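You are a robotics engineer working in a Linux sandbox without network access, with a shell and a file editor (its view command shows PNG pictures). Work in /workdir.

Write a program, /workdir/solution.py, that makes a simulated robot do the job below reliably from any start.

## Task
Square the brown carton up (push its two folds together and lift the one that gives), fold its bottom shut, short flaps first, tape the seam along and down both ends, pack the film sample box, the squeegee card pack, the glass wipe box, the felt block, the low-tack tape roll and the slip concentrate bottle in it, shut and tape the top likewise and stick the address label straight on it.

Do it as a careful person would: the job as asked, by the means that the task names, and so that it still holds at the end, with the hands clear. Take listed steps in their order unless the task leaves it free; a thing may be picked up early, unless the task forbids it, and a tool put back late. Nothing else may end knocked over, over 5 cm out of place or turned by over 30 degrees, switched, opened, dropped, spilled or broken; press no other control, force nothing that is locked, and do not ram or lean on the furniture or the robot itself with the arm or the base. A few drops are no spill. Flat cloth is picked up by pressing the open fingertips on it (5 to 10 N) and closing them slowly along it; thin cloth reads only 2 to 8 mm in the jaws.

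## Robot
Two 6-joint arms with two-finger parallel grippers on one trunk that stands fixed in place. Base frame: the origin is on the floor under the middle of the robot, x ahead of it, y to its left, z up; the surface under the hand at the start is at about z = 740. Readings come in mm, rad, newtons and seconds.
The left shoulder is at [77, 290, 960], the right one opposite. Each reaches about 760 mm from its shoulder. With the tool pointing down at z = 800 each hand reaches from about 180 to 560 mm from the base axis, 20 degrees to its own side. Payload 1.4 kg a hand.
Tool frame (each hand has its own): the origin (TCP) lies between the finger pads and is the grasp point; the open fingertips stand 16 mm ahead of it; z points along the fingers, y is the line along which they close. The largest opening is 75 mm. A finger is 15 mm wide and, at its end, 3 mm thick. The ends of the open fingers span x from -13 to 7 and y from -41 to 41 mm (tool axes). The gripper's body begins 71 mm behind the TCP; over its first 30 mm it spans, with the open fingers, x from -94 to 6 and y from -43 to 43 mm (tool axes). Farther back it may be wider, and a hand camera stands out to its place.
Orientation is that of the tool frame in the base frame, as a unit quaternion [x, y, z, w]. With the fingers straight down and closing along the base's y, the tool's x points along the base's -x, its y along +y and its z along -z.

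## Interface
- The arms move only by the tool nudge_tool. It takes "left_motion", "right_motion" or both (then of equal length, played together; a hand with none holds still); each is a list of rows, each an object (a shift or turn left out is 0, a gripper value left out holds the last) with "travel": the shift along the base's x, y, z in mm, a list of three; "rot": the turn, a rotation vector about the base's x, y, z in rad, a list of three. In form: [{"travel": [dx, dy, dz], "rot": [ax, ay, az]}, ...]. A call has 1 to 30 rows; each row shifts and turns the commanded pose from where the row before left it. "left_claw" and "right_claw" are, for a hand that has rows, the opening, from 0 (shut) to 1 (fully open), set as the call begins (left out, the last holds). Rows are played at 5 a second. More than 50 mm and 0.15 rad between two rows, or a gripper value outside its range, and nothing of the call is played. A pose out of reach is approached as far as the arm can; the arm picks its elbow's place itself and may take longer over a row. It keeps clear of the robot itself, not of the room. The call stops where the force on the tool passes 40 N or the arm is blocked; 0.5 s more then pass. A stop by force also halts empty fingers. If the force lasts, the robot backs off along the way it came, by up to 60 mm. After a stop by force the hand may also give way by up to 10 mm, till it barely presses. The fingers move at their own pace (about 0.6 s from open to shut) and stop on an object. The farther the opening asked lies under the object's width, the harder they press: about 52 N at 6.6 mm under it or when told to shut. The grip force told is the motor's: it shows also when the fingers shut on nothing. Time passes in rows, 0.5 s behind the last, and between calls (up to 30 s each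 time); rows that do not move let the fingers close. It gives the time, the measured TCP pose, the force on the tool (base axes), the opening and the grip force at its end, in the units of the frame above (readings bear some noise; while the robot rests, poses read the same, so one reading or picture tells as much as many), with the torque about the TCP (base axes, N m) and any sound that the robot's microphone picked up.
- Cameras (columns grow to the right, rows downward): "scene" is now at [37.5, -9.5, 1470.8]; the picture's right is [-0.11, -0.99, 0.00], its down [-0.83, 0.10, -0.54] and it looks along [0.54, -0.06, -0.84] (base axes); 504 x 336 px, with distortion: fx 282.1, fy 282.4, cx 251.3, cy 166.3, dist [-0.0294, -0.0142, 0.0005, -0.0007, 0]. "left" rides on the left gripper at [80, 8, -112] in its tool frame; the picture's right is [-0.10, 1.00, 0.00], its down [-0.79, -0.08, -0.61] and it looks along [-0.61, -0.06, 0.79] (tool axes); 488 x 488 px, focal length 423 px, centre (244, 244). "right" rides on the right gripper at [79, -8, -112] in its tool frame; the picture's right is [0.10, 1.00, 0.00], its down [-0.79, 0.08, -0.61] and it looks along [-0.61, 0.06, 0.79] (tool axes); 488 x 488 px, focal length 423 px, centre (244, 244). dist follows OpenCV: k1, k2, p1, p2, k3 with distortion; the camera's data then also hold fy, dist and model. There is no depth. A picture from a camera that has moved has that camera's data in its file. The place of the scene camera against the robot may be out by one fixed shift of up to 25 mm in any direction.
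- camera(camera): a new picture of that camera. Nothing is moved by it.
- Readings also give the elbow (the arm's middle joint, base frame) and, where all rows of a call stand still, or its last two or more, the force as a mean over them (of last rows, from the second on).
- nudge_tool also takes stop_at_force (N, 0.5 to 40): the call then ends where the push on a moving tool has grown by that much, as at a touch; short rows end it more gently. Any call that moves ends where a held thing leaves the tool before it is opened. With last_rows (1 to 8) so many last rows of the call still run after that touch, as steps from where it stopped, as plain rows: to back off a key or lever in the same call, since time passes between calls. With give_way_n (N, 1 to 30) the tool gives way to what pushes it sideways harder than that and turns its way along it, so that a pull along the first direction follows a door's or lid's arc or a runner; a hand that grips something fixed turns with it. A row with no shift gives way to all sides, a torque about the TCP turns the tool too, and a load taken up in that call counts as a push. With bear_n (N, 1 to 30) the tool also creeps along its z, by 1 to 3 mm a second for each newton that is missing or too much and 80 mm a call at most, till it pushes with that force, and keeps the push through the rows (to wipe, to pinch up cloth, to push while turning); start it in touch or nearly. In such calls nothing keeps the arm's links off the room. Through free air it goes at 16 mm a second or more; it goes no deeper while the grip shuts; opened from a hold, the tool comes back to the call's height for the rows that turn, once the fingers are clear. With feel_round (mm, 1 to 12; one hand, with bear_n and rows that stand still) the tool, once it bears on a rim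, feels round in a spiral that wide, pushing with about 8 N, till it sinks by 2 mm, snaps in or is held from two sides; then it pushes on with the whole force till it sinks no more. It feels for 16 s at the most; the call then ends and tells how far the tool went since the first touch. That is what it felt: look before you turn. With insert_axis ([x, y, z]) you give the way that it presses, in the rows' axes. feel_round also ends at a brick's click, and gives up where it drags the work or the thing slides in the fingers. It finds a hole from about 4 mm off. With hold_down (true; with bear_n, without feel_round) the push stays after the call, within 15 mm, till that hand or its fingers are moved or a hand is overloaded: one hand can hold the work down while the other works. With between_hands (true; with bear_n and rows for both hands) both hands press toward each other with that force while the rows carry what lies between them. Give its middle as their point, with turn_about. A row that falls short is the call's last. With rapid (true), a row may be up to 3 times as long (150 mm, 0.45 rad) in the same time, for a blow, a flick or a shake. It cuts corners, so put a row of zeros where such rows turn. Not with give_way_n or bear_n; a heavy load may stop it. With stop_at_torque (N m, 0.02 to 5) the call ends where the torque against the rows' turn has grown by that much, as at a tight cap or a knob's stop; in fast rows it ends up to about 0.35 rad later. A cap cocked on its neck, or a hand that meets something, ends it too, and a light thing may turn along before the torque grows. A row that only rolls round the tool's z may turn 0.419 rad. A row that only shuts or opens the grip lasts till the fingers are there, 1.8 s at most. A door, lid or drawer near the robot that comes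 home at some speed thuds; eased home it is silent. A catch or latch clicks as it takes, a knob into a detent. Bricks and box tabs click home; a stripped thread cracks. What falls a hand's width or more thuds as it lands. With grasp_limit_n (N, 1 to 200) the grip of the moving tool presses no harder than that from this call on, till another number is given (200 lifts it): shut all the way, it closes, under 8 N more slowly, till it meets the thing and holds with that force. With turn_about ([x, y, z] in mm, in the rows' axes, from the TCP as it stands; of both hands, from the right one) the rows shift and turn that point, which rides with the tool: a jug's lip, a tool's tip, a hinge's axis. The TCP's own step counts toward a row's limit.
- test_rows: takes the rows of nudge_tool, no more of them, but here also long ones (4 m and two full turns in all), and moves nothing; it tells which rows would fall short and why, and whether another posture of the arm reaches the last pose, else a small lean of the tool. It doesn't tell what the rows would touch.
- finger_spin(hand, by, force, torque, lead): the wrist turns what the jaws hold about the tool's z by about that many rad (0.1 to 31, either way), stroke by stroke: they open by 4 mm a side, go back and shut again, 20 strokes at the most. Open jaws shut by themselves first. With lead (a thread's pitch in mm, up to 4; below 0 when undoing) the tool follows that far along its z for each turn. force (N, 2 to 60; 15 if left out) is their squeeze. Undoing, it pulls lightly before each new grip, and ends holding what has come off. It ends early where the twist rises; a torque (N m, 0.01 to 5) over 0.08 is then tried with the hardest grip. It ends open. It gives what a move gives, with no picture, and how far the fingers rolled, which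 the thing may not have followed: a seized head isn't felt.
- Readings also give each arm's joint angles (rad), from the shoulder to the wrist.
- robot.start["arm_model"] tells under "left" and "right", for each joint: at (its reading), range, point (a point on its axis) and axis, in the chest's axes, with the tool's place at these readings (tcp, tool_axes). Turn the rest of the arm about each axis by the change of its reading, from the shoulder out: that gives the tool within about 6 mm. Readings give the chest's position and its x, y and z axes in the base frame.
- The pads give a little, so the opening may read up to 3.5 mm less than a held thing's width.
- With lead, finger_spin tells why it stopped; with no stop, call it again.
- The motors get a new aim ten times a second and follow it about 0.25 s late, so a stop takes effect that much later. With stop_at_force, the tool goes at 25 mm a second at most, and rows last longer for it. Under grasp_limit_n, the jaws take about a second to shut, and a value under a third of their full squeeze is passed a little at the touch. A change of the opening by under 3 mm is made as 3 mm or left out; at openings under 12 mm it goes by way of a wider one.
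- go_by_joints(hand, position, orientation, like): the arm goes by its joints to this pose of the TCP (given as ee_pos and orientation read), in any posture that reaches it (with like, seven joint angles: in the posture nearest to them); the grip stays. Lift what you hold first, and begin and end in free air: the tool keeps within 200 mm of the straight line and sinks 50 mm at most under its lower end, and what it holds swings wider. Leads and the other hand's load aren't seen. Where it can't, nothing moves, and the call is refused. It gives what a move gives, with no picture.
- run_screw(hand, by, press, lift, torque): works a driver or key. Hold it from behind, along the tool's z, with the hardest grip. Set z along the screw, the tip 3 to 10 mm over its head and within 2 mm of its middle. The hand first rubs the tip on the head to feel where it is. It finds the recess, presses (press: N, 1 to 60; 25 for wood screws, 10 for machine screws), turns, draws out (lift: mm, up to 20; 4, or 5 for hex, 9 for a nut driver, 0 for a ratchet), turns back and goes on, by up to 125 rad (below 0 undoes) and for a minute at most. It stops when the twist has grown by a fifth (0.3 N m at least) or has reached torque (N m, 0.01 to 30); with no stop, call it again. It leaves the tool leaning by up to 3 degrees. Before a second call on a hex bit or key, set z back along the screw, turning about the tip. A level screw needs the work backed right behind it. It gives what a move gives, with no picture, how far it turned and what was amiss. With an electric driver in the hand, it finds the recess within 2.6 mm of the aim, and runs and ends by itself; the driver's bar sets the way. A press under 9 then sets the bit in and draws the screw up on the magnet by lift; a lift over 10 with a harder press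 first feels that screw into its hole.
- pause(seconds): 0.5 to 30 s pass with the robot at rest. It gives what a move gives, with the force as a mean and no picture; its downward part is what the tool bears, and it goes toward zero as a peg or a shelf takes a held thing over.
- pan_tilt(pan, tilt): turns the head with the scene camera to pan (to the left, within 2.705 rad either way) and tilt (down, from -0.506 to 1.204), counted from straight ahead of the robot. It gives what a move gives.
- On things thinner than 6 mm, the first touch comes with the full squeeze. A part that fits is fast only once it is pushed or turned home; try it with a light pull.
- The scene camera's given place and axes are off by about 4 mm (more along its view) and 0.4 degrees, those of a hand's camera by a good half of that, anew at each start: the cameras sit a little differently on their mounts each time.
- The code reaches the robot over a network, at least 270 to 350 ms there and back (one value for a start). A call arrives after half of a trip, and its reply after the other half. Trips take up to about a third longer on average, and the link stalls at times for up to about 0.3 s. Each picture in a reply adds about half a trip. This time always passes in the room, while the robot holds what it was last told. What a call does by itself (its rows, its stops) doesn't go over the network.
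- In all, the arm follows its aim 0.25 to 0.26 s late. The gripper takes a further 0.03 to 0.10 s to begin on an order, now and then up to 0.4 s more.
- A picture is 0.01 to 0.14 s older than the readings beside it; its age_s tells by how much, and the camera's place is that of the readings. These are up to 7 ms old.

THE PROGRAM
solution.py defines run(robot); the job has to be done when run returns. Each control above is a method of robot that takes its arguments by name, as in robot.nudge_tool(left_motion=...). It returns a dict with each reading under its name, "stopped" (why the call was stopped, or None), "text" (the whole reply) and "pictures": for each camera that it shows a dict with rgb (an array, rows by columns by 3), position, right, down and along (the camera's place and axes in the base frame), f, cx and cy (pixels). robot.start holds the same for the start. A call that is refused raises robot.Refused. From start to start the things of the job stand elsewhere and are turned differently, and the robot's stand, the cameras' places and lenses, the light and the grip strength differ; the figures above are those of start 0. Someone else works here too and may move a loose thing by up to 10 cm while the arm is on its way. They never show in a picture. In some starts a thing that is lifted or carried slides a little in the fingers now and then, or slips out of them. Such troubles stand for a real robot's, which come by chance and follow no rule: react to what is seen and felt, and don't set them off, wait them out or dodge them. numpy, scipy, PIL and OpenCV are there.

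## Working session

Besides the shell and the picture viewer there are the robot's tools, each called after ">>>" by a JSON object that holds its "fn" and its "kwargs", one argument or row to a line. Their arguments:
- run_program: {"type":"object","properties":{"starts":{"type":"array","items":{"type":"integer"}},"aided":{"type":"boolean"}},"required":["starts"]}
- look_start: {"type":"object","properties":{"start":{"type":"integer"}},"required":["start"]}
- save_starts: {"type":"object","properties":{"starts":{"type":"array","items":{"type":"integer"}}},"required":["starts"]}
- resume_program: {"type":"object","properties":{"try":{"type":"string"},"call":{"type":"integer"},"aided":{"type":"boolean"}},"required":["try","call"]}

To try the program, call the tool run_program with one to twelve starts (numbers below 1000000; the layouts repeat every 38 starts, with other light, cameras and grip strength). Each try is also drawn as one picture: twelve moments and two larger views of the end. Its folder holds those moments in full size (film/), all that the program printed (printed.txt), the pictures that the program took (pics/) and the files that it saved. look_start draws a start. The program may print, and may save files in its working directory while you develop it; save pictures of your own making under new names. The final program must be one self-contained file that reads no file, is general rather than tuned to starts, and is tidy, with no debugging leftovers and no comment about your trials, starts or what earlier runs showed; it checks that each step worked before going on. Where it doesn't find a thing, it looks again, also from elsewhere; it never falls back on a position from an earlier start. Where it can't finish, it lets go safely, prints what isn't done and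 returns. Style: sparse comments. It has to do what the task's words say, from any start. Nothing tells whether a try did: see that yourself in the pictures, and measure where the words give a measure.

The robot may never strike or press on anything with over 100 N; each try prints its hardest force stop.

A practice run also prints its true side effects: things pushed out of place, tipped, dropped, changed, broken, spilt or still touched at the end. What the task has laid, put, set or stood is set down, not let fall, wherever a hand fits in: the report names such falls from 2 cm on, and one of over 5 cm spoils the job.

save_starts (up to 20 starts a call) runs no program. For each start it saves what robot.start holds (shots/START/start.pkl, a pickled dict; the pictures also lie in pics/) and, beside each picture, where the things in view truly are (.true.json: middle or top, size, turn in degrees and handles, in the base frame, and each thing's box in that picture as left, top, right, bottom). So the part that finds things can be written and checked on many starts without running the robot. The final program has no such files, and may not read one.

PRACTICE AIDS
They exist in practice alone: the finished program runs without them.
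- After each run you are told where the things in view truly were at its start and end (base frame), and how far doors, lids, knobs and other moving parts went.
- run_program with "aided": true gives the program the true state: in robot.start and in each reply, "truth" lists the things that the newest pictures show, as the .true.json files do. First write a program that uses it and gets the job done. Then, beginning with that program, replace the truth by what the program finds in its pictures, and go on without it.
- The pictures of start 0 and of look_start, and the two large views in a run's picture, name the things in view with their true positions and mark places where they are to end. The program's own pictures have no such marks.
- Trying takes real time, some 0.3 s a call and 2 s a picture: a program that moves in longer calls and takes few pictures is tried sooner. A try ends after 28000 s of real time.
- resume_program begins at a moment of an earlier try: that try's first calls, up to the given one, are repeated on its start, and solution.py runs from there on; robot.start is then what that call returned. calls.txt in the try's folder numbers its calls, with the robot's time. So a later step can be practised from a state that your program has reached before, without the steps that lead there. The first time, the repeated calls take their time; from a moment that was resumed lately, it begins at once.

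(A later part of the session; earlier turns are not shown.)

>>> {"fn": "run_program", "kwargs": {
  "starts": [48,49,50,51,52,53],
  "aided": true
}}

```text
start 48: the program ran to its end; ended at 1915 s after 935 calls; force stops 0; side effects: none; picture: runs/075_start48/film.png
truly, at the start (base frame, mm): brown carton middle [433.0, 1.0, 742.0], turned -74.0 degrees; film sample box middle [600.0, 256.0, 758.0], turned -63.0 degrees; brown carton inside top [390.0, -11.0, 818.0], turned -74.0 degrees; squeegee card pack middle [448.0, 430.0, 749.0], turned -24.0 degrees; glass wipe box middle [390.0, 210.0, 754.0], turned -166.0 degrees; felt block middle [297.0, 166.0, 752.0], turned 86.0 degrees; low-tack tape roll middle [490.0, 285.0, 749.0], turned 111.0 degrees; slip concentrate bottle middle [629.0, 111.0, 775.0], turned 172.0 degrees; address label middle [559.0, -321.0, 815.0], turned -99.0 degrees; brown carton front bottom flap middle [348.0, -23.0, 742.0], turned to 0.0 degrees (shut 90.0, open 0.0); brown carton left bottom flap middle [342.0, 12.0, 748.0], turned to 0.0 degrees (shut 90.0, open 0.0); brown carton back bottom flap middle [388.0, -167.0, 751.0], turned to 0.0 degrees (shut 90.0, open 0.0); brown carton left wall middle [424.0, 35.0, 748.0], turned to 2.0 degrees (shut 90.0, open 0.0); brown carton back wall middle [474.0, -143.0, 751.0], turned to 178.0 degrees (shut 90.0, open 0.0); brown carton left top flap middle [506.0, 58.0, 748.0], turned to 0.0 degrees (shut 90.0, open 0.0); brown carton front top flap middle [519.0, 25.0, 742.0], turned to 0.0 degrees (shut 90.0, open 0.0)
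truly, at the end (base frame, mm): brown carton middle [483.0, 4.0, 792.0], turned -27.0 degrees; address label middle [438.0, -93.0, 845.0], turned -118.0 degrees; red tape gun middle [447.0, -485.0, 769.0], turned -1.0 degrees; brown carton back wall middle [413.0, -132.0, 792.0], turned to 90.3 degrees (shut 90.0, open 0.0)
truly, parts that move: brown carton front bottom flap turns from 90 (shut) to 0 (open) degrees: 0 at the start, -0.4 to 90.8 on the way, 90 at the end; brown carton left bottom flap turns from 90 (shut) to 0 (open) degrees: 0 at the start, -2.8 to 108.8 on the way, 89.7 at the end; brown carton back bottom flap turns from 90 (shut) to 0 (open) degrees: 0 at the start, -15.8 to 90.3 on the way, 90 at the end; brown carton left wall turns from 90 (shut) to 0 (open) degrees: 2 at the start, 2 to 135 on the way, 89.7 at the end; brown carton back wall turns from 90 (shut) to 0 (open) degrees: 178 at the start, 45 to 178 on the way, 90.3 at the end; brown carton left top flap turns from 90 (shut) to 0 (open) degrees: 0 at the start, -2 to 121.6 on the way, 89.9 at the end; brown carton front top flap turns from 90 (shut) to 0 (open) degrees: 0 at the start, -14.1 to 90.4 on the way, 90.2 at the end; brown carton back top flap turns from 90 (shut) to 0 (open) degrees: 0 at the start, -0.2 to 90.4 on the way, 90.2 at the end
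TROUBLE 1330s fold and tape the top the roller has left its track
TROUBLE 1440s fold and tape the top the roller has left its track
TROUBLE 1580s fold and tape the top the roller has left its track
left: []

start 49: the program ran to its end; ended at 1562 s after 765 calls; force stops 0; side effects: none; picture: runs/075_start49/film.png
truly, at the start (base frame, mm): brown carton middle [411.0, -43.0, 742.0], turned -84.0 degrees; film sample box middle [509.0, 253.0, 758.0], turned -175.0 degrees; brown carton inside top [366.0, -48.0, 818.0], turned -84.0 degrees; squeegee card pack middle [288.0, 200.0, 749.0], turned 98.0 degrees; glass wipe box middle [468.0, 378.0, 754.0], turned -30.0 degrees; felt block middle [410.0, 144.0, 752.0], turned -54.0 degrees; low-tack tape roll middle [366.0, 309.0, 749.0], turned 70.0 degrees; slip concentrate bottle middle [607.0, -12.0, 775.0], turned 176.0 degrees; brown carton front bottom flap middle [322.0, -53.0, 742.0], turned to 0.0 degrees (shut 90.0, open 0.0); brown carton left bottom flap middle [322.0, -17.0, 748.0], turned to 0.0 degrees (shut 90.0, open 0.0); brown carton back bottom flap middle [339.0, -202.0, 751.0], turned to 0.0 degrees (shut 90.0, open 0.0); brown carton left wall middle [407.0, -8.0, 748.0], turned to 2.0 degrees (shut 90.0, open 0.0); brown carton back wall middle [428.0, -192.0, 751.0], turned to 178.0 degrees (shut 90.0, open 0.0); brown carton left top flap middle [491.0, 2.0, 748.0], turned to 0.0 degrees (shut 90.0, open 0.0); brown carton front top flap middle [499.0, -33.0, 742.0], turned to 0.0 degrees (shut 90.0, open 0.0); brown carton back top flap middle [516.0, -181.0, 751.0], turned to 0.0 degrees (shut 90.0, open 0.0)
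truly, at the end (base frame, mm): address label middle [412.0, -103.0, 845.0], turned -135.0 degrees; red tape gun middle [413.0, -483.0, 769.0], turned 7.0 degrees; brown carton back wall middle [379.0, -139.0, 792.0], turned to 90.4 degrees (shut 90.0, open 0.0); brown carton back top flap middle [404.0, -111.0, 843.0], turned to 90.2 degrees (shut 90.0, open 0.0)
truly, parts that move: brown carton front bottom flap turns from 90 (shut) to 0 (open) degrees: 0 at the start, 0 to 90.9 on the way, 90 at the end; brown carton left bottom flap turns from 90 (shut) to 0 (open) degrees: 0 at the start, 0 to 107.1 on the way, 89.7 at the end; brown carton back bottom flap turns from 90 (shut) to 0 (open) degrees: 0 at the start, -18.8 to 90.3 on the way, 90 at the end; brown carton left wall turns from 90 (shut) to 0 (open) degrees: 2 at the start, 2 to 135 on the way, 89.6 at the end; brown carton back wall turns from 90 (shut) to 0 (open) degrees: 178 at the start, 45 to 178 on the way, 90.4 at the end; brown carton left top flap turns from 90 (shut) to 0 (open) degrees: 0 at the start, 0 to 94 on the way, 89.9 at the end; brown carton front top flap turns from 90 (shut) to 0 (open) degrees: 0 at the start, -16.1 to 90.3 on the way, 90.2 at the end; brown carton back top flap turns from 90 (shut) to 0 (open) degrees: 0 at the start, -0.1 to 90.4 on the way, 90.2 at the end
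solution.py:2094: RuntimeWarning: invalid value encountered in scalar divide
  print('   held label v%d' % self.shots, x[:4] * (1, 1, 57, 57), (patch * own * view.open).sum() / (patch * view.open).sum(), [round(f.cost) for f in fits]) #DEV
left: []

start 50: the program ran to its end; ended at 1886 s after 935 calls; force stops 1, the hardest at 40 N; side effects: none; picture: runs/075_start50/film.png
truly, at the start (base frame, mm): brown carton middle [328.0, -28.0, 742.0], turned -77.0 degrees; film sample box middle [384.0, 212.0, 758.0], turned 1.0 degrees; brown carton inside top [285.0, -37.0, 818.0], turned -77.0 degrees; squeegee card pack middle [412.0, 319.0, 749.0], turned -133.0 degrees; glass wipe box middle [565.0, 246.0, 754.0], turned -33.0 degrees; felt block middle [503.0, 91.0, 752.0], turned 63.0 degrees; low-tack tape roll middle [306.0, 337.0, 749.0], turned 20.0 degrees; slip concentrate bottle middle [415.0, 436.0, 775.0], turned -40.0 degrees; address label middle [565.0, -320.0, 815.0], turned -88.0 degrees; brown carton left bottom flap middle [238.0, -12.0, 748.0], turned to 0.0 degrees (shut 90.0, open 0.0); brown carton front bottom flap middle [242.0, -47.0, 742.0], turned to 0.0 degrees (shut 90.0, open 0.0); brown carton left wall middle [320.0, 7.0, 748.0], turned to 2.0 degrees (shut 90.0, open 0.0); brown carton back bottom flap middle [275.0, -193.0, 751.0], turned to 0.0 degrees (shut 90.0, open 0.0); brown carton left top flap middle [403.0, 25.0, 748.0], turned to 0.0 degrees (shut 90.0, open 0.0); brown carton back wall middle [361.0, -174.0, 751.0], turned to 178.0 degrees (shut 90.0, open 0.0); brown carton front top flap middle [415.0, -8.0, 742.0], turned to 0.0 degrees (shut 90.0, open 0.0)
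truly, at the end (base frame, mm): brown carton middle [459.0, -3.0, 792.0], turned -30.0 degrees; address label middle [408.0, -95.0, 845.0], turned -120.0 degrees; red tape gun middle [430.0, -488.0, 769.0], turned -3.0 degrees; brown carton back wall middle [383.0, -137.0, 792.0], turned to 90.9 degrees (shut 90.0, open 0.0)
truly, parts that move: brown carton left bottom flap turns from 90 (shut) to 0 (open) degrees: 0 at the start, 0 to 99 on the way, 89.7 at the end; brown carton front bottom flap turns from 90 (shut) to 0 (open) degrees: 0 at the start, 0 to 90.8 on the way, 90 at the end; brown carton left wall turns from 90 (shut) to 0 (open) degrees: 2 at the start, 2 to 135 on the way, 89.1 at the end; brown carton back bottom flap turns from 90 (shut) to 0 (open) degrees: 0 at the start, -18.2 to 90.3 on the way, 90 at the end; brown carton left top flap turns from 90 (shut) to 0 (open) degrees: 0 at the start, 0 to 98.8 on the way, 89.9 at the end; brown carton back wall turns from 90 (shut) to 0 (open) degrees: 178 at the start, 45 to 178 on the way, 90.9 at the end; brown carton front top flap turns from 90 (shut) to 0 (open) degrees: 0 at the start, -12.5 to 90.3 on the way, 90.2 at the end; brown carton back top flap turns from 90 (shut) to 0 (open) degrees: 0 at the start, 0 to 90.4 on the way, 90.2 at the end
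TROUBLE 630s fold and tape the bottom the tape has not taken
TROUBLE 985s squeegee card pack a thing slipped out of the left hand
TROUBLE 1413s fold and tape the top the tape has not taken
TROUBLE 1488s fold and tape the top the tape has not taken
TROUBLE 1562s fold and tape the top the tape has not taken
left: []

start 51: the program ran to its end; ended at 1779 s after 852 calls; force stops 0; side effects: none; picture: runs/075_start51/film.png
truly, at the start (base frame, mm): brown carton middle [395.0, -4.0, 742.0], turned -56.0 degrees; film sample box middle [476.0, 229.0, 758.0], turned 13.0 degrees; brown carton inside top [358.0, -29.0, 818.0], turned -56.0 degrees; squeegee card pack middle [590.0, 26.0, 749.0], turned -2.0 degrees; glass wipe box middle [387.0, 476.0, 754.0], turned 11.0 degrees; felt block middle [286.0, 188.0, 752.0], turned -119.0 degrees; low-tack tape roll middle [388.0, 324.0, 749.0], turned 74.0 degrees; slip concentrate bottle middle [557.0, 121.0, 775.0], turned 156.0 degrees; address label middle [644.0, -292.0, 815.0], turned -104.0 degrees; brown carton left bottom flap middle [305.0, -22.0, 748.0], turned to 0.0 degrees (shut 90.0, open 0.0); brown carton front bottom flap middle [321.0, -53.0, 742.0], turned to 0.0 degrees (shut 90.0, open 0.0); brown carton left wall middle [375.0, 25.0, 748.0], turned to 2.0 degrees (shut 90.0, open 0.0); brown carton back bottom flap middle [404.0, -178.0, 751.0], turned to 0.0 degrees (shut 90.0, open 0.0); brown carton left top flap middle [446.0, 72.0, 748.0], turned to 0.0 degrees (shut 90.0, open 0.0); brown carton back wall middle [478.0, -129.0, 751.0], turned to 178.0 degrees (shut 90.0, open 0.0); brown carton front top flap middle [469.0, 45.0, 742.0], turned to 0.0 degrees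 (shut 90.0, open 0.0)
truly, at the end (base frame, mm): brown carton middle [450.0, 28.0, 792.0], turned -29.0 degrees; address label middle [401.0, -65.0, 845.0], turned -120.0 degrees; red tape gun middle [407.0, -420.0, 769.0], turned -4.0 degrees
truly, parts that move: brown carton left bottom flap turns from 90 (shut) to 0 (open) degrees: 0 at the start, 0 to 99.8 on the way, 89.7 at the end; brown carton front bottom flap turns from 90 (shut) to 0 (open) degrees: 0 at the start, 0 to 90.7 on the way, 90 at the end; brown carton left wall turns from 90 (shut) to 0 (open) degrees: 2 at the start, 2 to 135 on the way, 89.1 at the end; brown carton back bottom flap turns from 90 (shut) to 0 (open) degrees: 0 at the start, -17.2 to 90.3 on the way, 90 at the end; brown carton left top flap turns from 90 (shut) to 0 (open) degrees: 0 at the start, 0 to 121 on the way, 89.9 at the end; brown carton back wall turns from 90 (shut) to 0 (open) degrees: 178 at the start, 45 to 178 on the way, 90.9 at the end; brown carton front top flap turns from 90 (shut) to 0 (open) degrees: 0 at the start, -12.5 to 90.3 on the way, 90.2 at the end; brown carton back top flap turns from 90 (shut) to 0 (open) degrees: 0 at the start, -1.2 to 90.4 on the way, 90.2 at the end
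TROUBLE 1396s fold and tape the top the tape does not lie along the whole seam and down the end
left: []

start 52: the program ran to its end; ended at 1734 s after 832 calls; force stops 0; side effects: none; picture: runs/075_start52/film.png
truly, at the start (base frame, mm): brown carton middle [389.0, -88.0, 742.0], turned -114.0 degrees; film sample box middle [457.0, 219.0, 758.0], turned -28.0 degrees; brown carton inside top [348.0, -70.0, 818.0], turned -114.0 degrees; squeegee card pack middle [382.0, 101.0, 749.0], turned 79.0 degrees; glass wipe box middle [278.0, 104.0, 754.0], turned -86.0 degrees; felt block middle [234.0, 199.0, 752.0], turned -89.0 degrees; low-tack tape roll middle [316.0, 255.0, 749.0], turned 70.0 degrees; slip concentrate bottle middle [536.0, 46.0, 775.0], turned -33.0 degrees; address label middle [589.0, -400.0, 815.0], turned -104.0 degrees; brown carton back bottom flap middle [248.0, -189.0, 751.0], turned to 0.0 degrees (shut 90.0, open 0.0); brown carton back wall middle [329.0, -225.0, 751.0], turned to 178.0 degrees (shut 90.0, open 0.0); brown carton front bottom flap middle [307.0, -52.0, 742.0], turned to 0.0 degrees (shut 90.0, open 0.0); brown carton left bottom flap middle [325.0, -21.0, 748.0], turned to 0.0 degrees (shut 90.0, open 0.0); brown carton left wall middle [403.0, -55.0, 748.0], turned to 2.0 degrees (shut 90.0, open 0.0); brown carton back top flap middle [410.0, -260.0, 751.0], turned to 0.0 degrees (shut 90.0, open 0.0); brown carton front top flap middle [470.0, -123.0, 742.0], turned to 0.0 degrees (shut 90.0, open 0.0)
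truly, at the end (base frame, mm): address label middle [396.0, -97.0, 845.0], turned -132.0 degrees; red tape gun middle [357.0, -507.0, 769.0], turned 17.0 degrees; brown carton back wall middle [359.0, -143.0, 792.0], turned to 92.3 degrees (shut 90.0, open 0.0); brown carton back top flap middle [382.0, -113.0, 843.0], turned to 90.1 degrees (shut 90.0, open 0.0)
truly, parts that move: brown carton back bottom flap turns from 90 (shut) to 0 (open) degrees: 0 at the start, -15 to 90.4 on the way, 90 at the end; brown carton back wall turns from 90 (shut) to 0 (open) degrees: 178 at the start, 45 to 178 on the way, 92.3 at the end; brown carton front bottom flap turns from 90 (shut) to 0 (open) degrees: 0 at the start, -0.7 to 90.7 on the way, 90 at the end; brown carton left bottom flap turns from 90 (shut) to 0 (open) degrees: 0 at the start, 0 to 106.4 on the way, 89.7 at the end; brown carton left wall turns from 90 (shut) to 0 (open) degrees: 2 at the start, 2 to 135 on the way, 87.7 at the end; brown carton back top flap turns from 90 (shut) to 0 (open) degrees: 0 at the start, 0 to 90.3 on the way, 90.1 at the end; brown carton front top flap turns from 90 (shut) to 0 (open) degrees: 0 at the start, -16.2 to 90.1 on the way, 90.1 at the end; brown carton left top flap turns from 90 (shut) to 0 (open) degrees: 0 at the start, 0 to 97.7 on the way, 89.8 at the end
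TROUBLE 627s fold and tape the bottom the tape has not taken
TROUBLE 774s fold and tape the bottom the tape has not taken
left: []

start 53: the program ran to its end; ended at 1756 s after 842 calls; force stops 0; side effects: none; picture: runs/075_start53/film.png
truly, at the start (base frame, mm): brown carton middle [445.0, 35.0, 742.0], turned -90.0 degrees; film sample box middle [599.0, 401.0, 758.0], turned -113.0 degrees; brown carton inside top [400.0, 35.0, 818.0], turned -90.0 degrees; squeegee card pack middle [481.0, 327.0, 749.0], turned 11.0 degrees; glass wipe box middle [629.0, 127.0, 754.0], turned 49.0 degrees; felt block middle [365.0, 252.0, 752.0], turned 155.0 degrees; low-tack tape roll middle [314.0, 398.0, 749.0], turned 112.0 degrees; slip concentrate bottle middle [697.0, 279.0, 775.0], turned -142.0 degrees; brown carton back bottom flap middle [356.0, -115.0, 751.0], turned to 0.0 degrees (shut 90.0, open 0.0); brown carton front bottom flap middle [356.0, 35.0, 742.0], turned to 0.0 degrees (shut 90.0, open 0.0); brown carton left bottom flap middle [360.0, 70.0, 748.0], turned to 0.0 degrees (shut 90.0, open 0.0); brown carton left wall middle [445.0, 70.0, 748.0], turned to 2.0 degrees (shut 90.0, open 0.0); brown carton back wall middle [445.0, -115.0, 751.0], turned to 178.0 degrees (shut 90.0, open 0.0); brown carton left top flap middle [530.0, 70.0, 748.0], turned to 0.0 degrees (shut 90.0, open 0.0); brown carton back top flap middle [534.0, -115.0, 751.0], turned to 0.0 degrees (shut 90.0, open 0.0); brown carton front top flap middle [534.0, 35.0, 742.0], turned to 0.0 degrees (shut 90.0, open 0.0)
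truly, at the end (base frame, mm): brown carton middle [450.0, 26.0, 792.0], turned -29.0 degrees; address label middle [401.0, -70.0, 845.0], turned -120.0 degrees; red tape gun middle [485.0, -397.0, 769.0], turned 2.0 degrees; brown carton back wall middle [377.0, -110.0, 792.0], turned to 90.4 degrees (shut 90.0, open 0.0)
truly, parts that move: brown carton back bottom flap turns from 90 (shut) to 0 (open) degrees: 0 at the start, -17.4 to 90.3 on the way, 90 at the end; brown carton front bottom flap turns from 90 (shut) to 0 (open) degrees: 0 at the start, -0.4 to 90.6 on the way, 90 at the end; brown carton left bottom flap turns from 90 (shut) to 0 (open) degrees: 0 at the start, -1 to 95.9 on the way, 89.7 at the end; brown carton left wall turns from 90 (shut) to 0 (open) degrees: 2 at the start, 2 to 135 on the way, 89.6 at the end; brown carton back wall turns from 90 (shut) to 0 (open) degrees: 178 at the start, 45 to 178 on the way, 90.4 at the end; brown carton left top flap turns from 90 (shut) to 0 (open) degrees: 0 at the start, -1.7 to 122.2 on the way, 89.9 at the end; brown carton back top flap turns from 90 (shut) to 0 (open) degrees: 0 at the start, -0.7 to 90.4 on the way, 90.2 at the end; brown carton front top flap turns from 90 (shut) to 0 (open) degrees: 0 at the start, -12.8 to 90.4 on the way, 90.2 at the end
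TROUBLE 563s fold and tape the bottom the tape has not taken
TROUBLE 1414s fold and tape the top the tape has not taken
left: []
```

View /workdir/runs/075_start48/film.png

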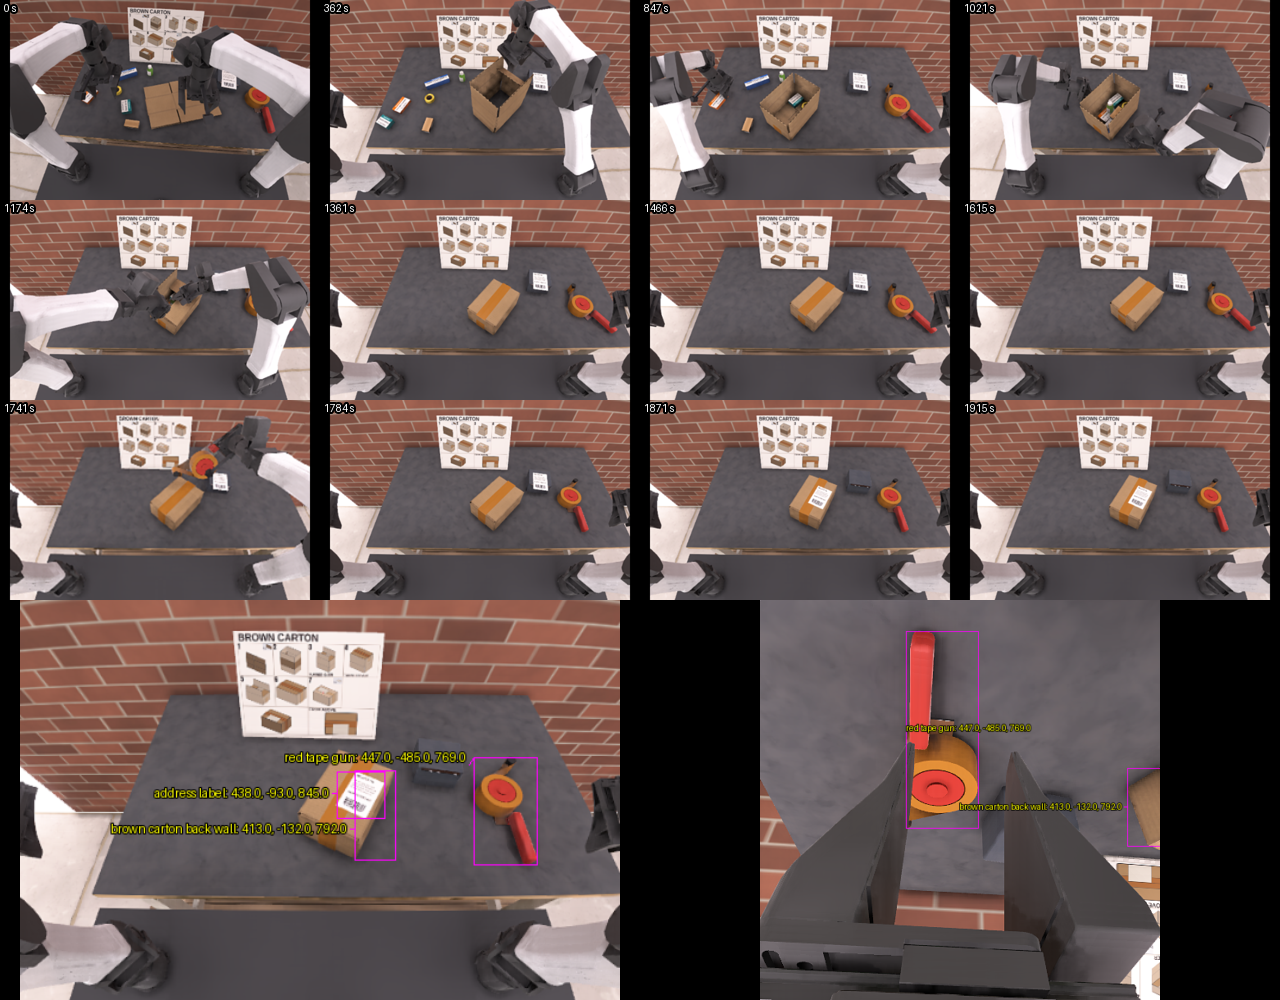

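```bash
cd /workdir && cp -r src bak/src_ctx14a && cat src/tape.py
```

```text
# ---------------------------------------------------------------- taping

ROLL, ROLLER, ROLLER_RADIUS = vec(38, 9, 0), vec(142, -50, -1), 12.0
GUN_LEVEL = TABLE + 29
GUN_SOLIDS = [((-16, -45, -29), (92, 63, 29)), ((-153, -30, -15), (-16, -8, 15)), ((85, -63, -29), (154, -15, 25))]
GUN_BALLS = np.array([(38 + 30 * math.cos(a), 9 + 30 * math.sin(a), 0, 30) for a in np.arange(6) * math.pi / 3]
                     + [(x, -19, 0, 17) for x in (-140, -110, -80, -50, -25)]
                     + [(x, y, z, 15) for x, y in ((140, -48), (112, -42), (85, -40)) for z in (-14, 12)])
FIRST_GRIP = pose((-68, -19, -6), facing(-EZ, -EX))
WORK_GRIP = pose((-50, -19, -6), facing(-EZ, EX))
END_ROLL, TAIL, LEAN_IN, LEAN_OUT = LENGTH / 2 + BOARD + ROLLER_RADIUS, 51.0, -20.0, 44.0


def gun_at(S, s, z, lean):
    """The gun with its roller's axis at (s, z) over the seam S and its handle leant forward by lean."""
    x, y = vec(-math.sin(lean), 0, -math.cos(lean)), vec(-math.cos(lean), 0, math.sin(lean))
    return S @ pointed((s, 0, z), np.column_stack([x, y, np.cross(x, y)]), ROLLER)


def gun_balls(grip):
    return np.c_[apply(inv(grip), GUN_BALLS[:, :3]), GUN_BALLS[:, 3]]


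def gun_solids(G):
    return [block(G, *corners) for corners in GUN_SOLIDS]


class Taping:
    def gun_lies(self, G):
        self.gun, self.bot.solids['gun'] = G, gun_solids(G)

    def find_gun(self):
        before = place_of(self.gun)
        x = self.confirm('right', 'gun', lambda x: gun_shape(level(*x, GUN_LEVEL)), gun_colours, before, (6, 6, 0.05))
        if x is not None:
            self.gun_lies(level(*x, GUN_LEVEL))
        return x is not None and norm((x - before) * (1, 1, 100)) < 20

    def gun_merit(self, G, grip):
        return self.bot.merit('right', [G @ grip, shifted(G @ grip, 60 * EZ)], skip=['arm', 'gun', 'table'], opening=60)

    def grip_gun(self, grip):
        """Take the gun by its handle; False if it was not where it should be."""
        b, arm = self.bot, self.bot.arm['right']
        self.alone('right', shifted(self.gun @ grip, 60 * EZ), claw={'right': 60})
        b.settle('right')
        if not self.find_gun():
            return False
        b.move(right=shifted(self.gun @ grip, 30 * EZ), speed=80)
        b.move(right=self.gun @ grip, speed=80)
        b.settle('right', within=2, tries=1)
        b.move(claw={'right': 0}, rest=3)
        self.note('gun gripped w%.1f' % b.width('right')) #DEV
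        if abs(b.width('right') - 21.5) > 3 or norm(b.error('right')) > 10:
            b.move(claw={'right': 60}, rest=2)
            b.move(right=shifted(self.gun @ grip, 60 * EZ))
            return False
        arm.grasp(4.3, apply(inv(grip), (20, 0, 0)), gun_balls(grip), 60)
        self.gun_home = self.gun if self.gun_home is None else self.gun_home
        del b.solids['gun']
        b.move(right=shifted(self.gun @ grip, 45 * EZ), speed=60)
        return True

    def lay_gun(self, G, grip):
        b, arm = self.bot, self.bot.arm['right']
        b.travel(right=shifted(G @ grip, 45 * EZ), speed=160)
        b.move(right=shifted(G @ grip, 22 * EZ), speed=80)
        b.settle('right', within=2.5, tries=1)
        b.move(right=G @ grip, speed=40)
        arm.release()
        b.move(right=G @ grip, rest=1)
        b.move(claw={'right': 60}, rest=2)
        b.move(right=shifted(G @ grip, 60 * EZ), speed=120)
        self.gun_lies(G)

    def gun_spots(self):
        """Places near the gun's own from which it can be taken the other way round."""
        others = [s for name, group in self.bot.solids.items() if name != 'gun' for s in group]
        for turn, dx, dy in itertools.product(range(35, 96, 10), (-80, -50, -20, 10), (-90, -60, -30, 0, 30)):
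            G = shifted(turned(self.gun_home, EZ, rad(turn), apply(self.gun_home, ROLL)), (dx, dy, 0))
            points = beads(gun_solids(G), 25)[:, :3]
            room = min(distances(points, others).min() - 25, self.on_table(points) + 15, self.off_work(gun_solids(G)), 20)
            if room > -5:
                yield min(room, self.gun_merit(G, FIRST_GRIP), self.gun_merit(G, WORK_GRIP)) - 0.03 * (turn + norm((dx + 50, dy + 30))), turn, dx, dy, G

    def take_gun(self):
        """Get the gun into the hand ready for taping, turning it on the table first if need be."""
        for _ in range(8):
            if self.gun_merit(self.gun, WORK_GRIP) > 0:
                if self.grip_gun(WORK_GRIP):
                    return
            elif self.grip_gun(FIRST_GRIP):
                self.lay_gun(self.choose(self.gun_spots(), 'turn the tape gun', -8)[-1], FIRST_GRIP)
        raise Trouble('could not take the tape gun')

    def return_gun(self):
        for _ in range(5):
            if abs(twist(inv(self.gun_home) @ self.gun) * (1, 1, 1, 150, 150, 150)).max() < 15:
                return
            grip = max((FIRST_GRIP, WORK_GRIP), key=lambda g: min(self.gun_merit(G, g) for G in (self.gun, self.gun_home)))
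            if self.grip_gun(grip):
                self.lay_gun(self.gun_home, grip)
                self.find_gun()
        raise Trouble('could not put the tape gun back')

    def seam(self, end):
        """Frame on the shut flaps: x along the seam from right to left, z up."""
        B = self.box.pose
        x = unit(B[:3, 0] * (1, 1, 0))
        x = x * np.sign(x @ (-0.4, 1, 0))
        return pose(apply(B, (0, 0, END[end] * (RIM['front'] + BOARD))), np.column_stack([x, np.cross(EZ, x), EZ]))

    def tape_path(self, S):
        marks = ((-165, -40, LEAN_IN), (-END_ROLL, -TAIL, LEAN_IN), (-END_ROLL, 0, LEAN_IN), (0, 12, 0),
                 (105, 12, LEAN_OUT - 12), (END_ROLL, 10, LEAN_OUT), (END_ROLL, -TAIL, LEAN_OUT), (END_ROLL + 30, -TAIL, LEAN_OUT - 20))
        return [gun_at(S, s, z, rad(lean)) @ self.gun_grip for s, z, lean in marks]

    def seam_hold(self, S, z):
        return S @ pointed((55, 0, z), leaning(math.pi, rad(40), math.pi))

    def side_hold(self, S):
        """Where the left hand can bear on the carton while the gun goes down the far end."""
        b = self.bot
        gun = b.arm['right'].balls(np.array([b.posture('right', T) for T in self.tape_path(S)[4:]]), 22)
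        for s, heading, lean, roll in itertools.product((-60, 0, 60), (90, 120, 150), (35, 55), (180, 120)):
            T = S @ pointed((s, -50, 0), leaning(rad(heading), rad(lean), rad(roll)))
            poses = [shifted(T, 12 * EZ), shifted(T, 45 * EZ)]
            score = b.merit('left', poses, skip=['arm', 'carton'], opening=0)
            if score > 0:
                score = min(score, ball_gaps(gun, b.arm['left'].balls(b.posture('left', T), 0)).min() - 10)
            yield score - 0.02 * (abs(s) + lean), s, heading, lean, roll, T

    def roll_to(self, S, s, z, lean, force, speed=35.0, pull=0.0):
        """Run the roller to a place, bearing on the carton with a force given in the seam's axes and pulling tape along."""
        b = self.bot
        goal, push = gun_at(S, s, z, rad(lean)) @ self.gun_grip, S[:3, :3] @ (force + pull * EX)
        stop = b.move(right=goal, press={'right': push}, speed=speed, spin=0.35, least=3)
        miss = self.roller(S) - (s, 0, z)
        free = np.asarray(force) == 0
        if abs(miss).max() > 9: print('  miss', miss.round()) #DEV
        if stop or (abs(miss) > np.where(free, 28, 17)).any():
            raise Trouble('the roller has left its track')
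        if abs(miss[free]).max() > 3:
            b.move(right=shifted(goal, -S[:3, :3] @ np.clip(miss * free, -12, 12)), speed=30)
        self.rep(S, (s, z)) #DEV

    def roller(self, S):
        return apply(inv(S) @ self.bot.at('right') @ inv(self.gun_grip), ROLLER)

    def glide(self, S, lean, *places, speed=30.0):
        self.bot.move(right=[gun_at(S, s, z, rad(lean)) @ self.gun_grip for s, z in places], speed=speed)

    def tape_shown(self, end):
        """With the hands away, the share of the seam that the tape's deep colour covers, and how far it goes down the left end."""
        self.retire()
        box, view = self.box, self.look('scene')
        closed = box.moved(box.pose, flaps={(wall, end): math.pi / 2 for wall in RIM})
        _, found, closed = self.match(view, closed, False, 40)
        with self.supposing(closed):
            S = self.seam(end)

        def taped(points):
            return sample(view.coloured(31, 10, 0.64), view.project(apply(S, points))) > 0.6
        along = taped([(s, y, 0) for s in range(-100, 101, 5) for y in (-7, 7)]).mean() * found
        print('   tape shown v%d' % self.shots, found, along, taped([(LENGTH / 2 + BOARD, 0, -z) for z in range(6, 80, 2)]).sum() * 2 + 5) #DEV
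        if along > 0.4:
            box.__dict__.update(closed.__dict__)
            self.mind_carton()
        return along, 5 + 2 * taped([(LENGTH / 2 + BOARD, 0, -z) for z in range(6, 80, 2)]).sum()

    def listen(self):
        """Check by ear that tape has come off the roll since last time, and is still whole."""
        heard, self.bot.heard = self.bot.heard, ''
        if 'rip' not in heard or 'snap' in heard:
            raise Trouble('the tape has not taken')

    def tape(self, end):
        """Hold the flaps shut with the left hand and run the tape up the right end, along the seam and down the left end."""
        b, box = self.bot, self.box
        S = self.seam(end)
        b.arm['right'].contact = apply(inv(self.gun_grip), ROLLER)
        self.together(right=self.tape_path(S)[0], left=self.seam_hold(S, 80), claw={'left': 64}, speed=180)
        if self.stirred():
            raise Trouble('the carton has been moved')
        b.settle('left')
        b.move(left=self.seam_hold(S, 38), speed=60)
        b.move(left=self.seam_hold(S, 20), press={'left': -10 * EZ}, speed=30)
        b.move(left=self.seam_hold(S, 0), press={'left': -16 * EZ}, claw={'left': 26}, speed=18)
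        self.note('seam held') #DEV
        box.flaps.update({(wall, end): math.pi / 2 for wall in RIM})
        if b.error('left')[2] > 16 or not self.survey():
            raise Trouble('the flaps do not close')
        self.shot('gun held') #DEV
        self.ck('held') #DEV
        S = self.tape_up(self.seam(end))
        self.tape_along(S)
        self.tape_down(S)

    def tape_up(self, S):
        """Start the tape on the right end; gives the seam's frame as the wall was felt to be."""
        b = self.bot
        self.glide(S, LEAN_IN, (-END_ROLL - 14, -TAIL), speed=60)
        b.settle('right')
        self.roll_to(S, -END_ROLL, -TAIL, LEAN_IN, (0, 0, 0), speed=20)
        self.roll_to(S, -END_ROLL, -TAIL, LEAN_IN, (5.5, 0, 0))
        self.roll_to(S, -END_ROLL, -30, LEAN_IN, (5.5, 0, 0), speed=25)
        b.heard = ''
        S = S @ pose((self.roller(S)[0] + END_ROLL, 0, 0))
        self.roll_to(S, -END_ROLL, -9, LEAN_IN, (4.5, 0, 0), speed=15)
        self.roll_to(S, -END_ROLL, -9, LEAN_IN, (0, 0, 0))
        self.listen()
        return S

    def tape_along(self, S):
        b = self.bot
        self.glide(S, LEAN_IN, (-END_ROLL - 3, 8), (-119, 17))
        self.roll_to(S, -103, 15, LEAN_IN, (0, 0, 0), speed=20)
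        self.roll_to(S, -102, 12, LEAN_IN, (0, 0, -5))
        self.roll_to(S, -85, 12, LEAN_IN + 3, (0, 0, -6), speed=20)
        self.roll_to(S, -45, 12, -8, (0, 0, -7), pull=1.0)
        self.roll_to(S, 8, 12, 0, (0, 0, -9), pull=1.0)
        self.listen()
        b.move(press={'left': np.zeros(3)}, least=3)
        b.move(left=shifted(b.aim('left'), S[:3, :3] @ (30, 0, 50)), speed=80)
        b.travel(left=self.aside('left'), claw={'left': 0})
        self.roll_to(S, 60, 12, 18, (0, 0, -7), pull=1.0)
        self.roll_to(S, 102, 12, LEAN_OUT - 12, (0, 0, -5.5), speed=25)
        self.listen()

    def tape_down(self, S):
        b = self.bot
        *_, hold = self.choose(self.side_hold(S), 'hold the carton')
        b.travel(left=shifted(hold, 45 * EZ))
        b.move(left=hold, speed=50)
        b.move(press={'left': -15 * EZ}, least=4)
        self.ck('side') #DEV
        self.roll_to(S, 103, 12, LEAN_OUT - 12, (0, 0, 0))
        self.glide(S, LEAN_OUT, (121, 15), (END_ROLL + 4, 6))
        self.roll_to(S, END_ROLL + 2, -10, LEAN_OUT, (0, 0, 0), speed=20)
        self.roll_to(S, END_ROLL, -10, LEAN_OUT, (-4.5, 0, 0))
        self.roll_to(S, END_ROLL, -33, LEAN_OUT, (-5.5, 0, 0), speed=25)
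        self.listen()
        self.roll_to(S, END_ROLL, -TAIL, LEAN_OUT, (-5.5, 0, 0), speed=25)
        b.heard = ''
        self.ck('down') #DEV
        for lean in (36, 29, 22, 15):
            self.roll_to(S, END_ROLL + 0.4 * (LEAN_OUT - lean), -TAIL, lean, (-3, 0, 0))
            if 'snap' in b.heard:
                break
        self.roll_to(S, END_ROLL + 25, -TAIL, lean, (0, 0, 0))
        b.move(press={'left': np.zeros(3)}, least=3)
        b.move(left=shifted(b.aim('left'), 50 * EZ), right=gun_at(S, END_ROLL + 40, -TAIL + 30, rad(lean)) @ self.gun_grip, speed=60)
        b.arm['right'].contact = TIP
        b.travel(left=self.aside('left'))
```

```bash
cd /workdir && cat tools/lg; grep -n "TROUBLE" runs/075_start5[023]/log.txt; W=170 tools/lg 075_start52 560 800 | cut -c1-170 | head -120
```

```text
#!/bin/bash
# lg RUN[_start] [from] [to]: compact log
d=$(ls -d /workdir/runs/$(printf %03d ${1%%_*})_start$( [[ $1 == *_* ]] && echo ${1##*_} )* | head -1)
awk -v a="${2:-.}" -v b="${3:-NEVER}" '$0~a{p=1} p{print} p&&$0~b{exit}' $d/log.txt | sed -E 's/ +/ /g; s/ cpu [0-9]+//; s/ [lr] e-?[0-2],-?[0-2],-?[0-2] F-?[0-4],-?[0-4],-?[0-4]//g; s/ \| err \[ ?-?[0-2] -?[0-2] -?[0-3]\] r\[ ?-?[01] -?[01] -?[01]\] sh-?[0-2]//' | uniq | cut -c1-${W:-170}ls: cannot access '/workdir/runs/061_startstart52*': No such file or directory
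awk: fatal: cannot open file `/log.txt' for reading: No such file or directory
```

```bash
cd /workdir && sed -i 's/printf %03d ${1%%_\*}/printf %03d $((10#${1%%_*}))/' tools/lg && W=150 tools/lg 75_52 'CK gun bottom' 'CK fold and tape the bottom' | head -150
```

```text
CK gun bottom 534s call +234
 INHAND [543.1] red tape [ 53. -17. -10.] -> [ 51. -20. -12.] w21.9
survey v53 543s 0.92 0.99 63 at 424,-96,866 y-42 sh87 Fb48/52 Bb51/51 Lb90/88 Rb95/95
 seam held 552s box 421,-96,866 yaw-43 sh88 Bb90 Fb90 Lb90 Rb95 | l e-7,5,1 F-2,2,19 r e1,-5,-1 F-1,-2,0 
survey v54 552s 0.90 0.98 56 at 425,-95,866 y-41 sh88 Fb90/90 Bb90/90 Lb90/90 Rb90/?
 gun held v55 w 21.9
CK held 552s call +245
 roll (-125.5, -51.0) [-126. 0. -49.] F [-1. 2. 0.] box 421,-96,866 yaw-43
 >> [561.7] heard: rip
 roll (-125.5, -51.0) [-125. -1. -48.] F [-6. 1. 0.] box 421,-96,866 yaw-43
 >> [563.5] heard: rip
 roll (-125.5, -30) [-125. -1. -32.] F [-6. 1. -0.] box 421,-96,866 yaw-43
 >> [566.0] heard: rip
 roll (-125.5, -9) [-125. 1. -10.] F [-5. 1. -1.] box 421,-96,866 yaw-43
 roll (-125.5, -9) [-126. 1. -8.] F [-0. 2. -1.] box 421,-96,866 yaw-43
 roll (-103, 15) [-104. 1. 18.] F [-0. 2. -0.] box 421,-96,866 yaw-43
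 >> [573.0] heard: rip
 roll (-102, 12) [-104. 1. 12.] F [-1. 2. 5.] box 421,-96,866 yaw-43
 >> [576.6] heard: rip
 roll (-85, 12) [-85. -0. 13.] F [-1. 2. 6.] box 421,-96,866 yaw-43
 >> [579.3] heard: rip
 roll (-45, 12) [-41. 2. 13.] F [-1. 3. 8.] box 421,-96,866 yaw-43
 INHAND [583.6] red tape [ 51. -20. -12.] -> [ 55. -19. -12.] w21.9
 >> [583.6] heard: rip, rip
 roll (8, 12) [10. 0. 15.] F [-1. 5. 13.] box 421,-96,866 yaw-43
 >> [597.1] heard: rip, rip, rip
 roll (60, 12) [64. -3. 14.] F [-0. 2. 9.] box 421,-96,866 yaw-43
 >> [602.9] heard: rip
 >> [604.2] heard: rip
 roll (102, 12) [100. 0. 14.] F [-2. -3. 2.] box 421,-97,866 yaw-43
 choose hold the carton [22.7, 60, 120, 55, 120]
CK side 612s call +273
 INHAND [614.8] red tape [ 55. -19. -12.] -> [ 53. -20. -9.] w21.9
 roll (103, 12) [101. 0. 12.] F [-2. -2. -2.] box 421,-97,866 yaw-43
 roll (127.5, -10) [128. -1. -11.] F [-1. -1. -1.] box 421,-97,866 yaw-43
 >> [622.8] heard: rip
 roll (125.5, -10) [126. -1. -6.] F [ 4. -1. -1.] box 421,-97,866 yaw-43
 >> [625.5] heard: rip
 >> [626.9] heard: snap
 roll (125.5, -33) [123. -4. -27.] F [ 5. -2. 0.] box 421,-97,866 yaw-43
fold and tape the bottom: the tape has not taken
CK trouble 627s call +282
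 INHAND [643.9] red tape [ 53. -20. -9.] -> [ 52. -16. -11.] w21.9
survey v57 660s 0.92 0.98 84 at 426,-97,866 y-42 sh87 Fb90/90 Bb90/? Lb90/? Rb90/?
 poster [634.01, 58.04, -0.18, 0.52, 424.0, 304.55]
 stock v57 glass 1.70 [509 324] err [-3. -0.] 5
 stock v57 low-t 1.84 [318 255] err [-3. -2.] 0
 stock v57 squee 1.71 [423 438] err [-2. -1.] 3
 stock v57 film 1.73 [458 218] err [-4. -3.] 0
 stock v57 felt 1.75 [237 199] err [-2. -2.] -0
 stock v57 slip 1.54 [358 347] err [-1. 1.] 0
survey v58 660s 0.91 0.98 86 at 426,-97,866 y-42 sh87 Fb90/90 Bb90/? Lb90/? Rb90/?
 tape shown v58 True 1.0 45
 confirm v59 0.85 0.92 [ 377. -511. 769.]
 gun gripped w21.9 678s box 421,-98,865 yaw-42 sh88 | 
CK gun bottom 680s call +305
survey v60 689s 0.91 0.98 61 at 425,-97,866 y-42 sh87 Fb90/90 Bb90/90 Lb90/90 Rb90/?
 seam held 699s box 422,-98,866 yaw-42 sh88 Bb90 Fb90 Lb90 | l e-12,9,0 F-3,3,20 r e0,-3,0 F-1,-1,0 
survey v61 699s 0.90 0.98 57 at 426,-98,866 y-41 sh87 Fb90/90 Bb90/90 Lb90/90 Rb90/?
 gun held v62 w 21.9
CK held 699s call +316
 roll (-125.5, -51.0) [-126. 1. -51.] F [-1. 2. 1.] box 422,-98,866 yaw-42
 INHAND [707.1] red tape [ 52. -17. -9.] -> [ 53. -18. -12.] w21.9
 >> [707.1] heard: rip
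 roll (-125.5, -51.0) [-125. -1. -50.] F [-6. 1. 1.] box 422,-98,866 yaw-42
 >> [709.1] heard: rip
 roll (-125.5, -30) [-124. 0. -31.] F [-6. 1. -0.] box 422,-98,866 yaw-42
 >> [711.5] heard: rip
 roll (-125.5, -9) [-126. 1. -11.] F [-5. 2. -1.] box 422,-98,866 yaw-42
 roll (-125.5, -9) [-127. 1. -9.] F [-0. 2. -1.] box 422,-98,866 yaw-42
 roll (-103, 15) [-105. 2. 16.] F [-1. 2. -0.] box 422,-98,866 yaw-42
 >> [718.4] heard: rip
 roll (-102, 12) [-104. 1. 13.] F [-1. 3. 6.] box 422,-98,866 yaw-42
 >> [722.8] heard: rip
 roll (-85, 12) [-85. 1. 13.] F [-1. 3. 6.] box 422,-98,866 yaw-42
 >> [725.5] heard: rip
 roll (-45, 12) [-43. 2. 14.] F [-1. 3. 9.] box 422,-98,866 yaw-42
 >> [729.8] heard: rip, rip
 roll (8, 12) [11. -1. 15.] F [-1. 4. 12.] box 422,-98,866 yaw-42
 INHAND [732.5] red tape [ 53. -18. -12.] -> [ 55. -19. -10.] w21.9
 >> [743.5] heard: rip, rip, rip
 roll (60, 12) [63. -3. 15.] F [-0. 3. 9.] box 422,-98,866 yaw-42
 >> [749.2] heard: rip
 >> [750.6] heard: rip
 roll (102, 12) [101. -1. 14.] F [-1. 0. 5.] box 422,-98,866 yaw-42
 choose hold the carton [20.5, 0, 120, 55, 120]
CK side 759s call +344
 roll (103, 12) [100. 1. 12.] F [-0. 1. 1.] box 422,-98,866 yaw-42
 roll (127.5, -10) [128. 0. -10.] F [-0. 0. -0.] box 422,-98,866 yaw-42
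 >> [769.7] heard: rip
 roll (125.5, -10) [126. -1. -7.] F [5. 1. 0.] box 422,-98,866 yaw-42
 >> [772.6] heard: rip
 >> [774.0] heard: snap
 roll (125.5, -33) [123. -1. -27.] F [6. 1. 1.] box 422,-98,866 yaw-42
fold and tape the bottom: the tape has not taken
CK trouble 774s call +353
 INHAND [785.3] red tape [ 55. -19. -10.] -> [ 51. -18. -8.] w21.9
survey v64 806s 0.91 0.98 88 at 427,-101,866 y-41 sh87 Fb90/90 Bb90/? Lb90/? Rb90/?
 poster [633.94, 57.99, -0.18, 0.52, 424.17, 304.55]
 stock v64 glass 1.72 [509 324] err [-3. -0.] 5
 stock v64 low-t 1.84 [318 255] err [-3. -2.] 0
 stock v64 squee 1.71 [423 438] err [-2. -1.] 4
 stock v64 film 1.74 [459 217] err [-3. -4.] 0
 stock v64 felt 1.77 [237 199] err [-2. -2.] 0
 stock v64 slip 1.56 [357 347] err [-1. 1.] 0
survey v65 806s 0.91 0.98 87 at 427,-101,866 y-41 sh87 Fb90/90 Bb90/? Lb90/? Rb90/?
 tape shown v65 True 1.0 45
 confirm v66 0.88 0.92 [ 379. -514. 769.]
 gun gripped w21.9 825s box 423,-102,865 yaw-42 sh88 | l e-2,4,-1 F0,0,0 
CK gun bottom 826s call +376
 INHAND [835.9] red tape [ 50. -16. -7.] -> [ 48. -19. -8.] w21.9
survey v67 836s 0.89 0.98 65 at 427,-102,866 y-40 sh88 Fb90/90 Bb90/90 Lb90/90 Rb90/?
 seam held 845s box 425,-99,866 yaw-41 sh88 Bb90 Fb90 Lb90 | l e-12,9,-2 F-3,3,20 r e1,-4,-4 F-1,-1,0 
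survey v68 845s 0.89 0.98 54 at 430,-99,866 y-41 sh88 Fb90/90 Bb90/90 Lb90/90 Rb90/?
 gun held v69 w 21.9
CK held 845s call +387
 roll (-125.5, -51.0) [-127. -0. -50.] F [-1. 2. -1.] box 425,-99,866 yaw-41
 >> [853.5] heard: rip
 roll (-125.5, -51.0) [-122. -2. -50.] F [-5. 0. 0.] box 425,-99,866 yaw-41
 >> [856.5] heard: rip
 roll (-125.5, -30) [-123. 1. -32.] F [-6. 1. -1.] box 425,-99,866 yaw-41
 >> [859.0] heard: rip
 roll (-125.5, -9) [-125. 1. -10.] F [-5. 2. -1.] box 425,-99,866 yaw-41
 roll (-125.5, -9) [-127. 1. -8.] F [-1. 2. 0.] box 425,-99,866 yaw-41
 roll (-103, 15) [-104. -0. 17.] F [-1. 2. 0.] box 425,-99,866 yaw-41
 >> [866.0] heard: rip
 roll (-102, 12) [-104. -0. 10.] F [-1. 1. 4.] box 425,-99,866 yaw-41
 >> [869.3] heard: rip
 roll (-85, 12) [-85. 1. 10.] F [-1. 1. 5.] box 426,-99,866 yaw-42
 >> [872.2] heard: rip
 roll (-45, 12) [-42. 2. 11.] F [-1. 3. 8.] box 426,-99,866 yaw-42
 INHAND [876.9] red tape [ 48. -19. -8.] -> [ 52. -19. -9.] w21.9
 >> [876.9] heard: rip, rip
 roll (8, 12) [11. -1. 12.] F [-1. 3. 11.] box 426,-99,866 yaw-42
 >> [890.3] heard: rip, rip
 roll (60, 12) [64. -3. 12.] F [-0. 2. 8.] box 425,-100,866 yaw-4
 >> [896.1] heard: rip, rip
 roll (102, 12) [101. 0. 12.] F [-1. -1. 4.] box 425,-100,866 yaw-4
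 choose hold the carton [22.7, 60, 120, 55, 120]
CK side 906s call +415
 INHAND [907.0] red tape [ 52. -19. -9.] -> [ 50. -21. -6.] w21.9
 roll (103, 12) [102. -0. 10.] F [-1. -2. -1.] box 425,-101,866 yaw-4
 roll (127.5, -10) [127. -0. -7.] F [-0. -0. -0.] box 425,-101,866 yaw-4
 >> [914.8] heard: rip
 roll (125.5, -10) [124. -2. -8.] F [ 4. -0. 0.] box 425,-101,866 yaw-4
 >> [917.6] heard: rip
 roll (125.5, -33) [122. -1. -32.] F [ 4. -1. -1.] box 425,-101,866 yaw-4
 >> [920.5] heard: rip
 INHAND [921.8] red tape [ 50. -21. -6.] -> [ 51. -19. -9.] w21.9
 roll (125.5, -51.0) [122. -0. -50.] F [ 4. -1. -1.] box 425,-101,866 yaw-4
```

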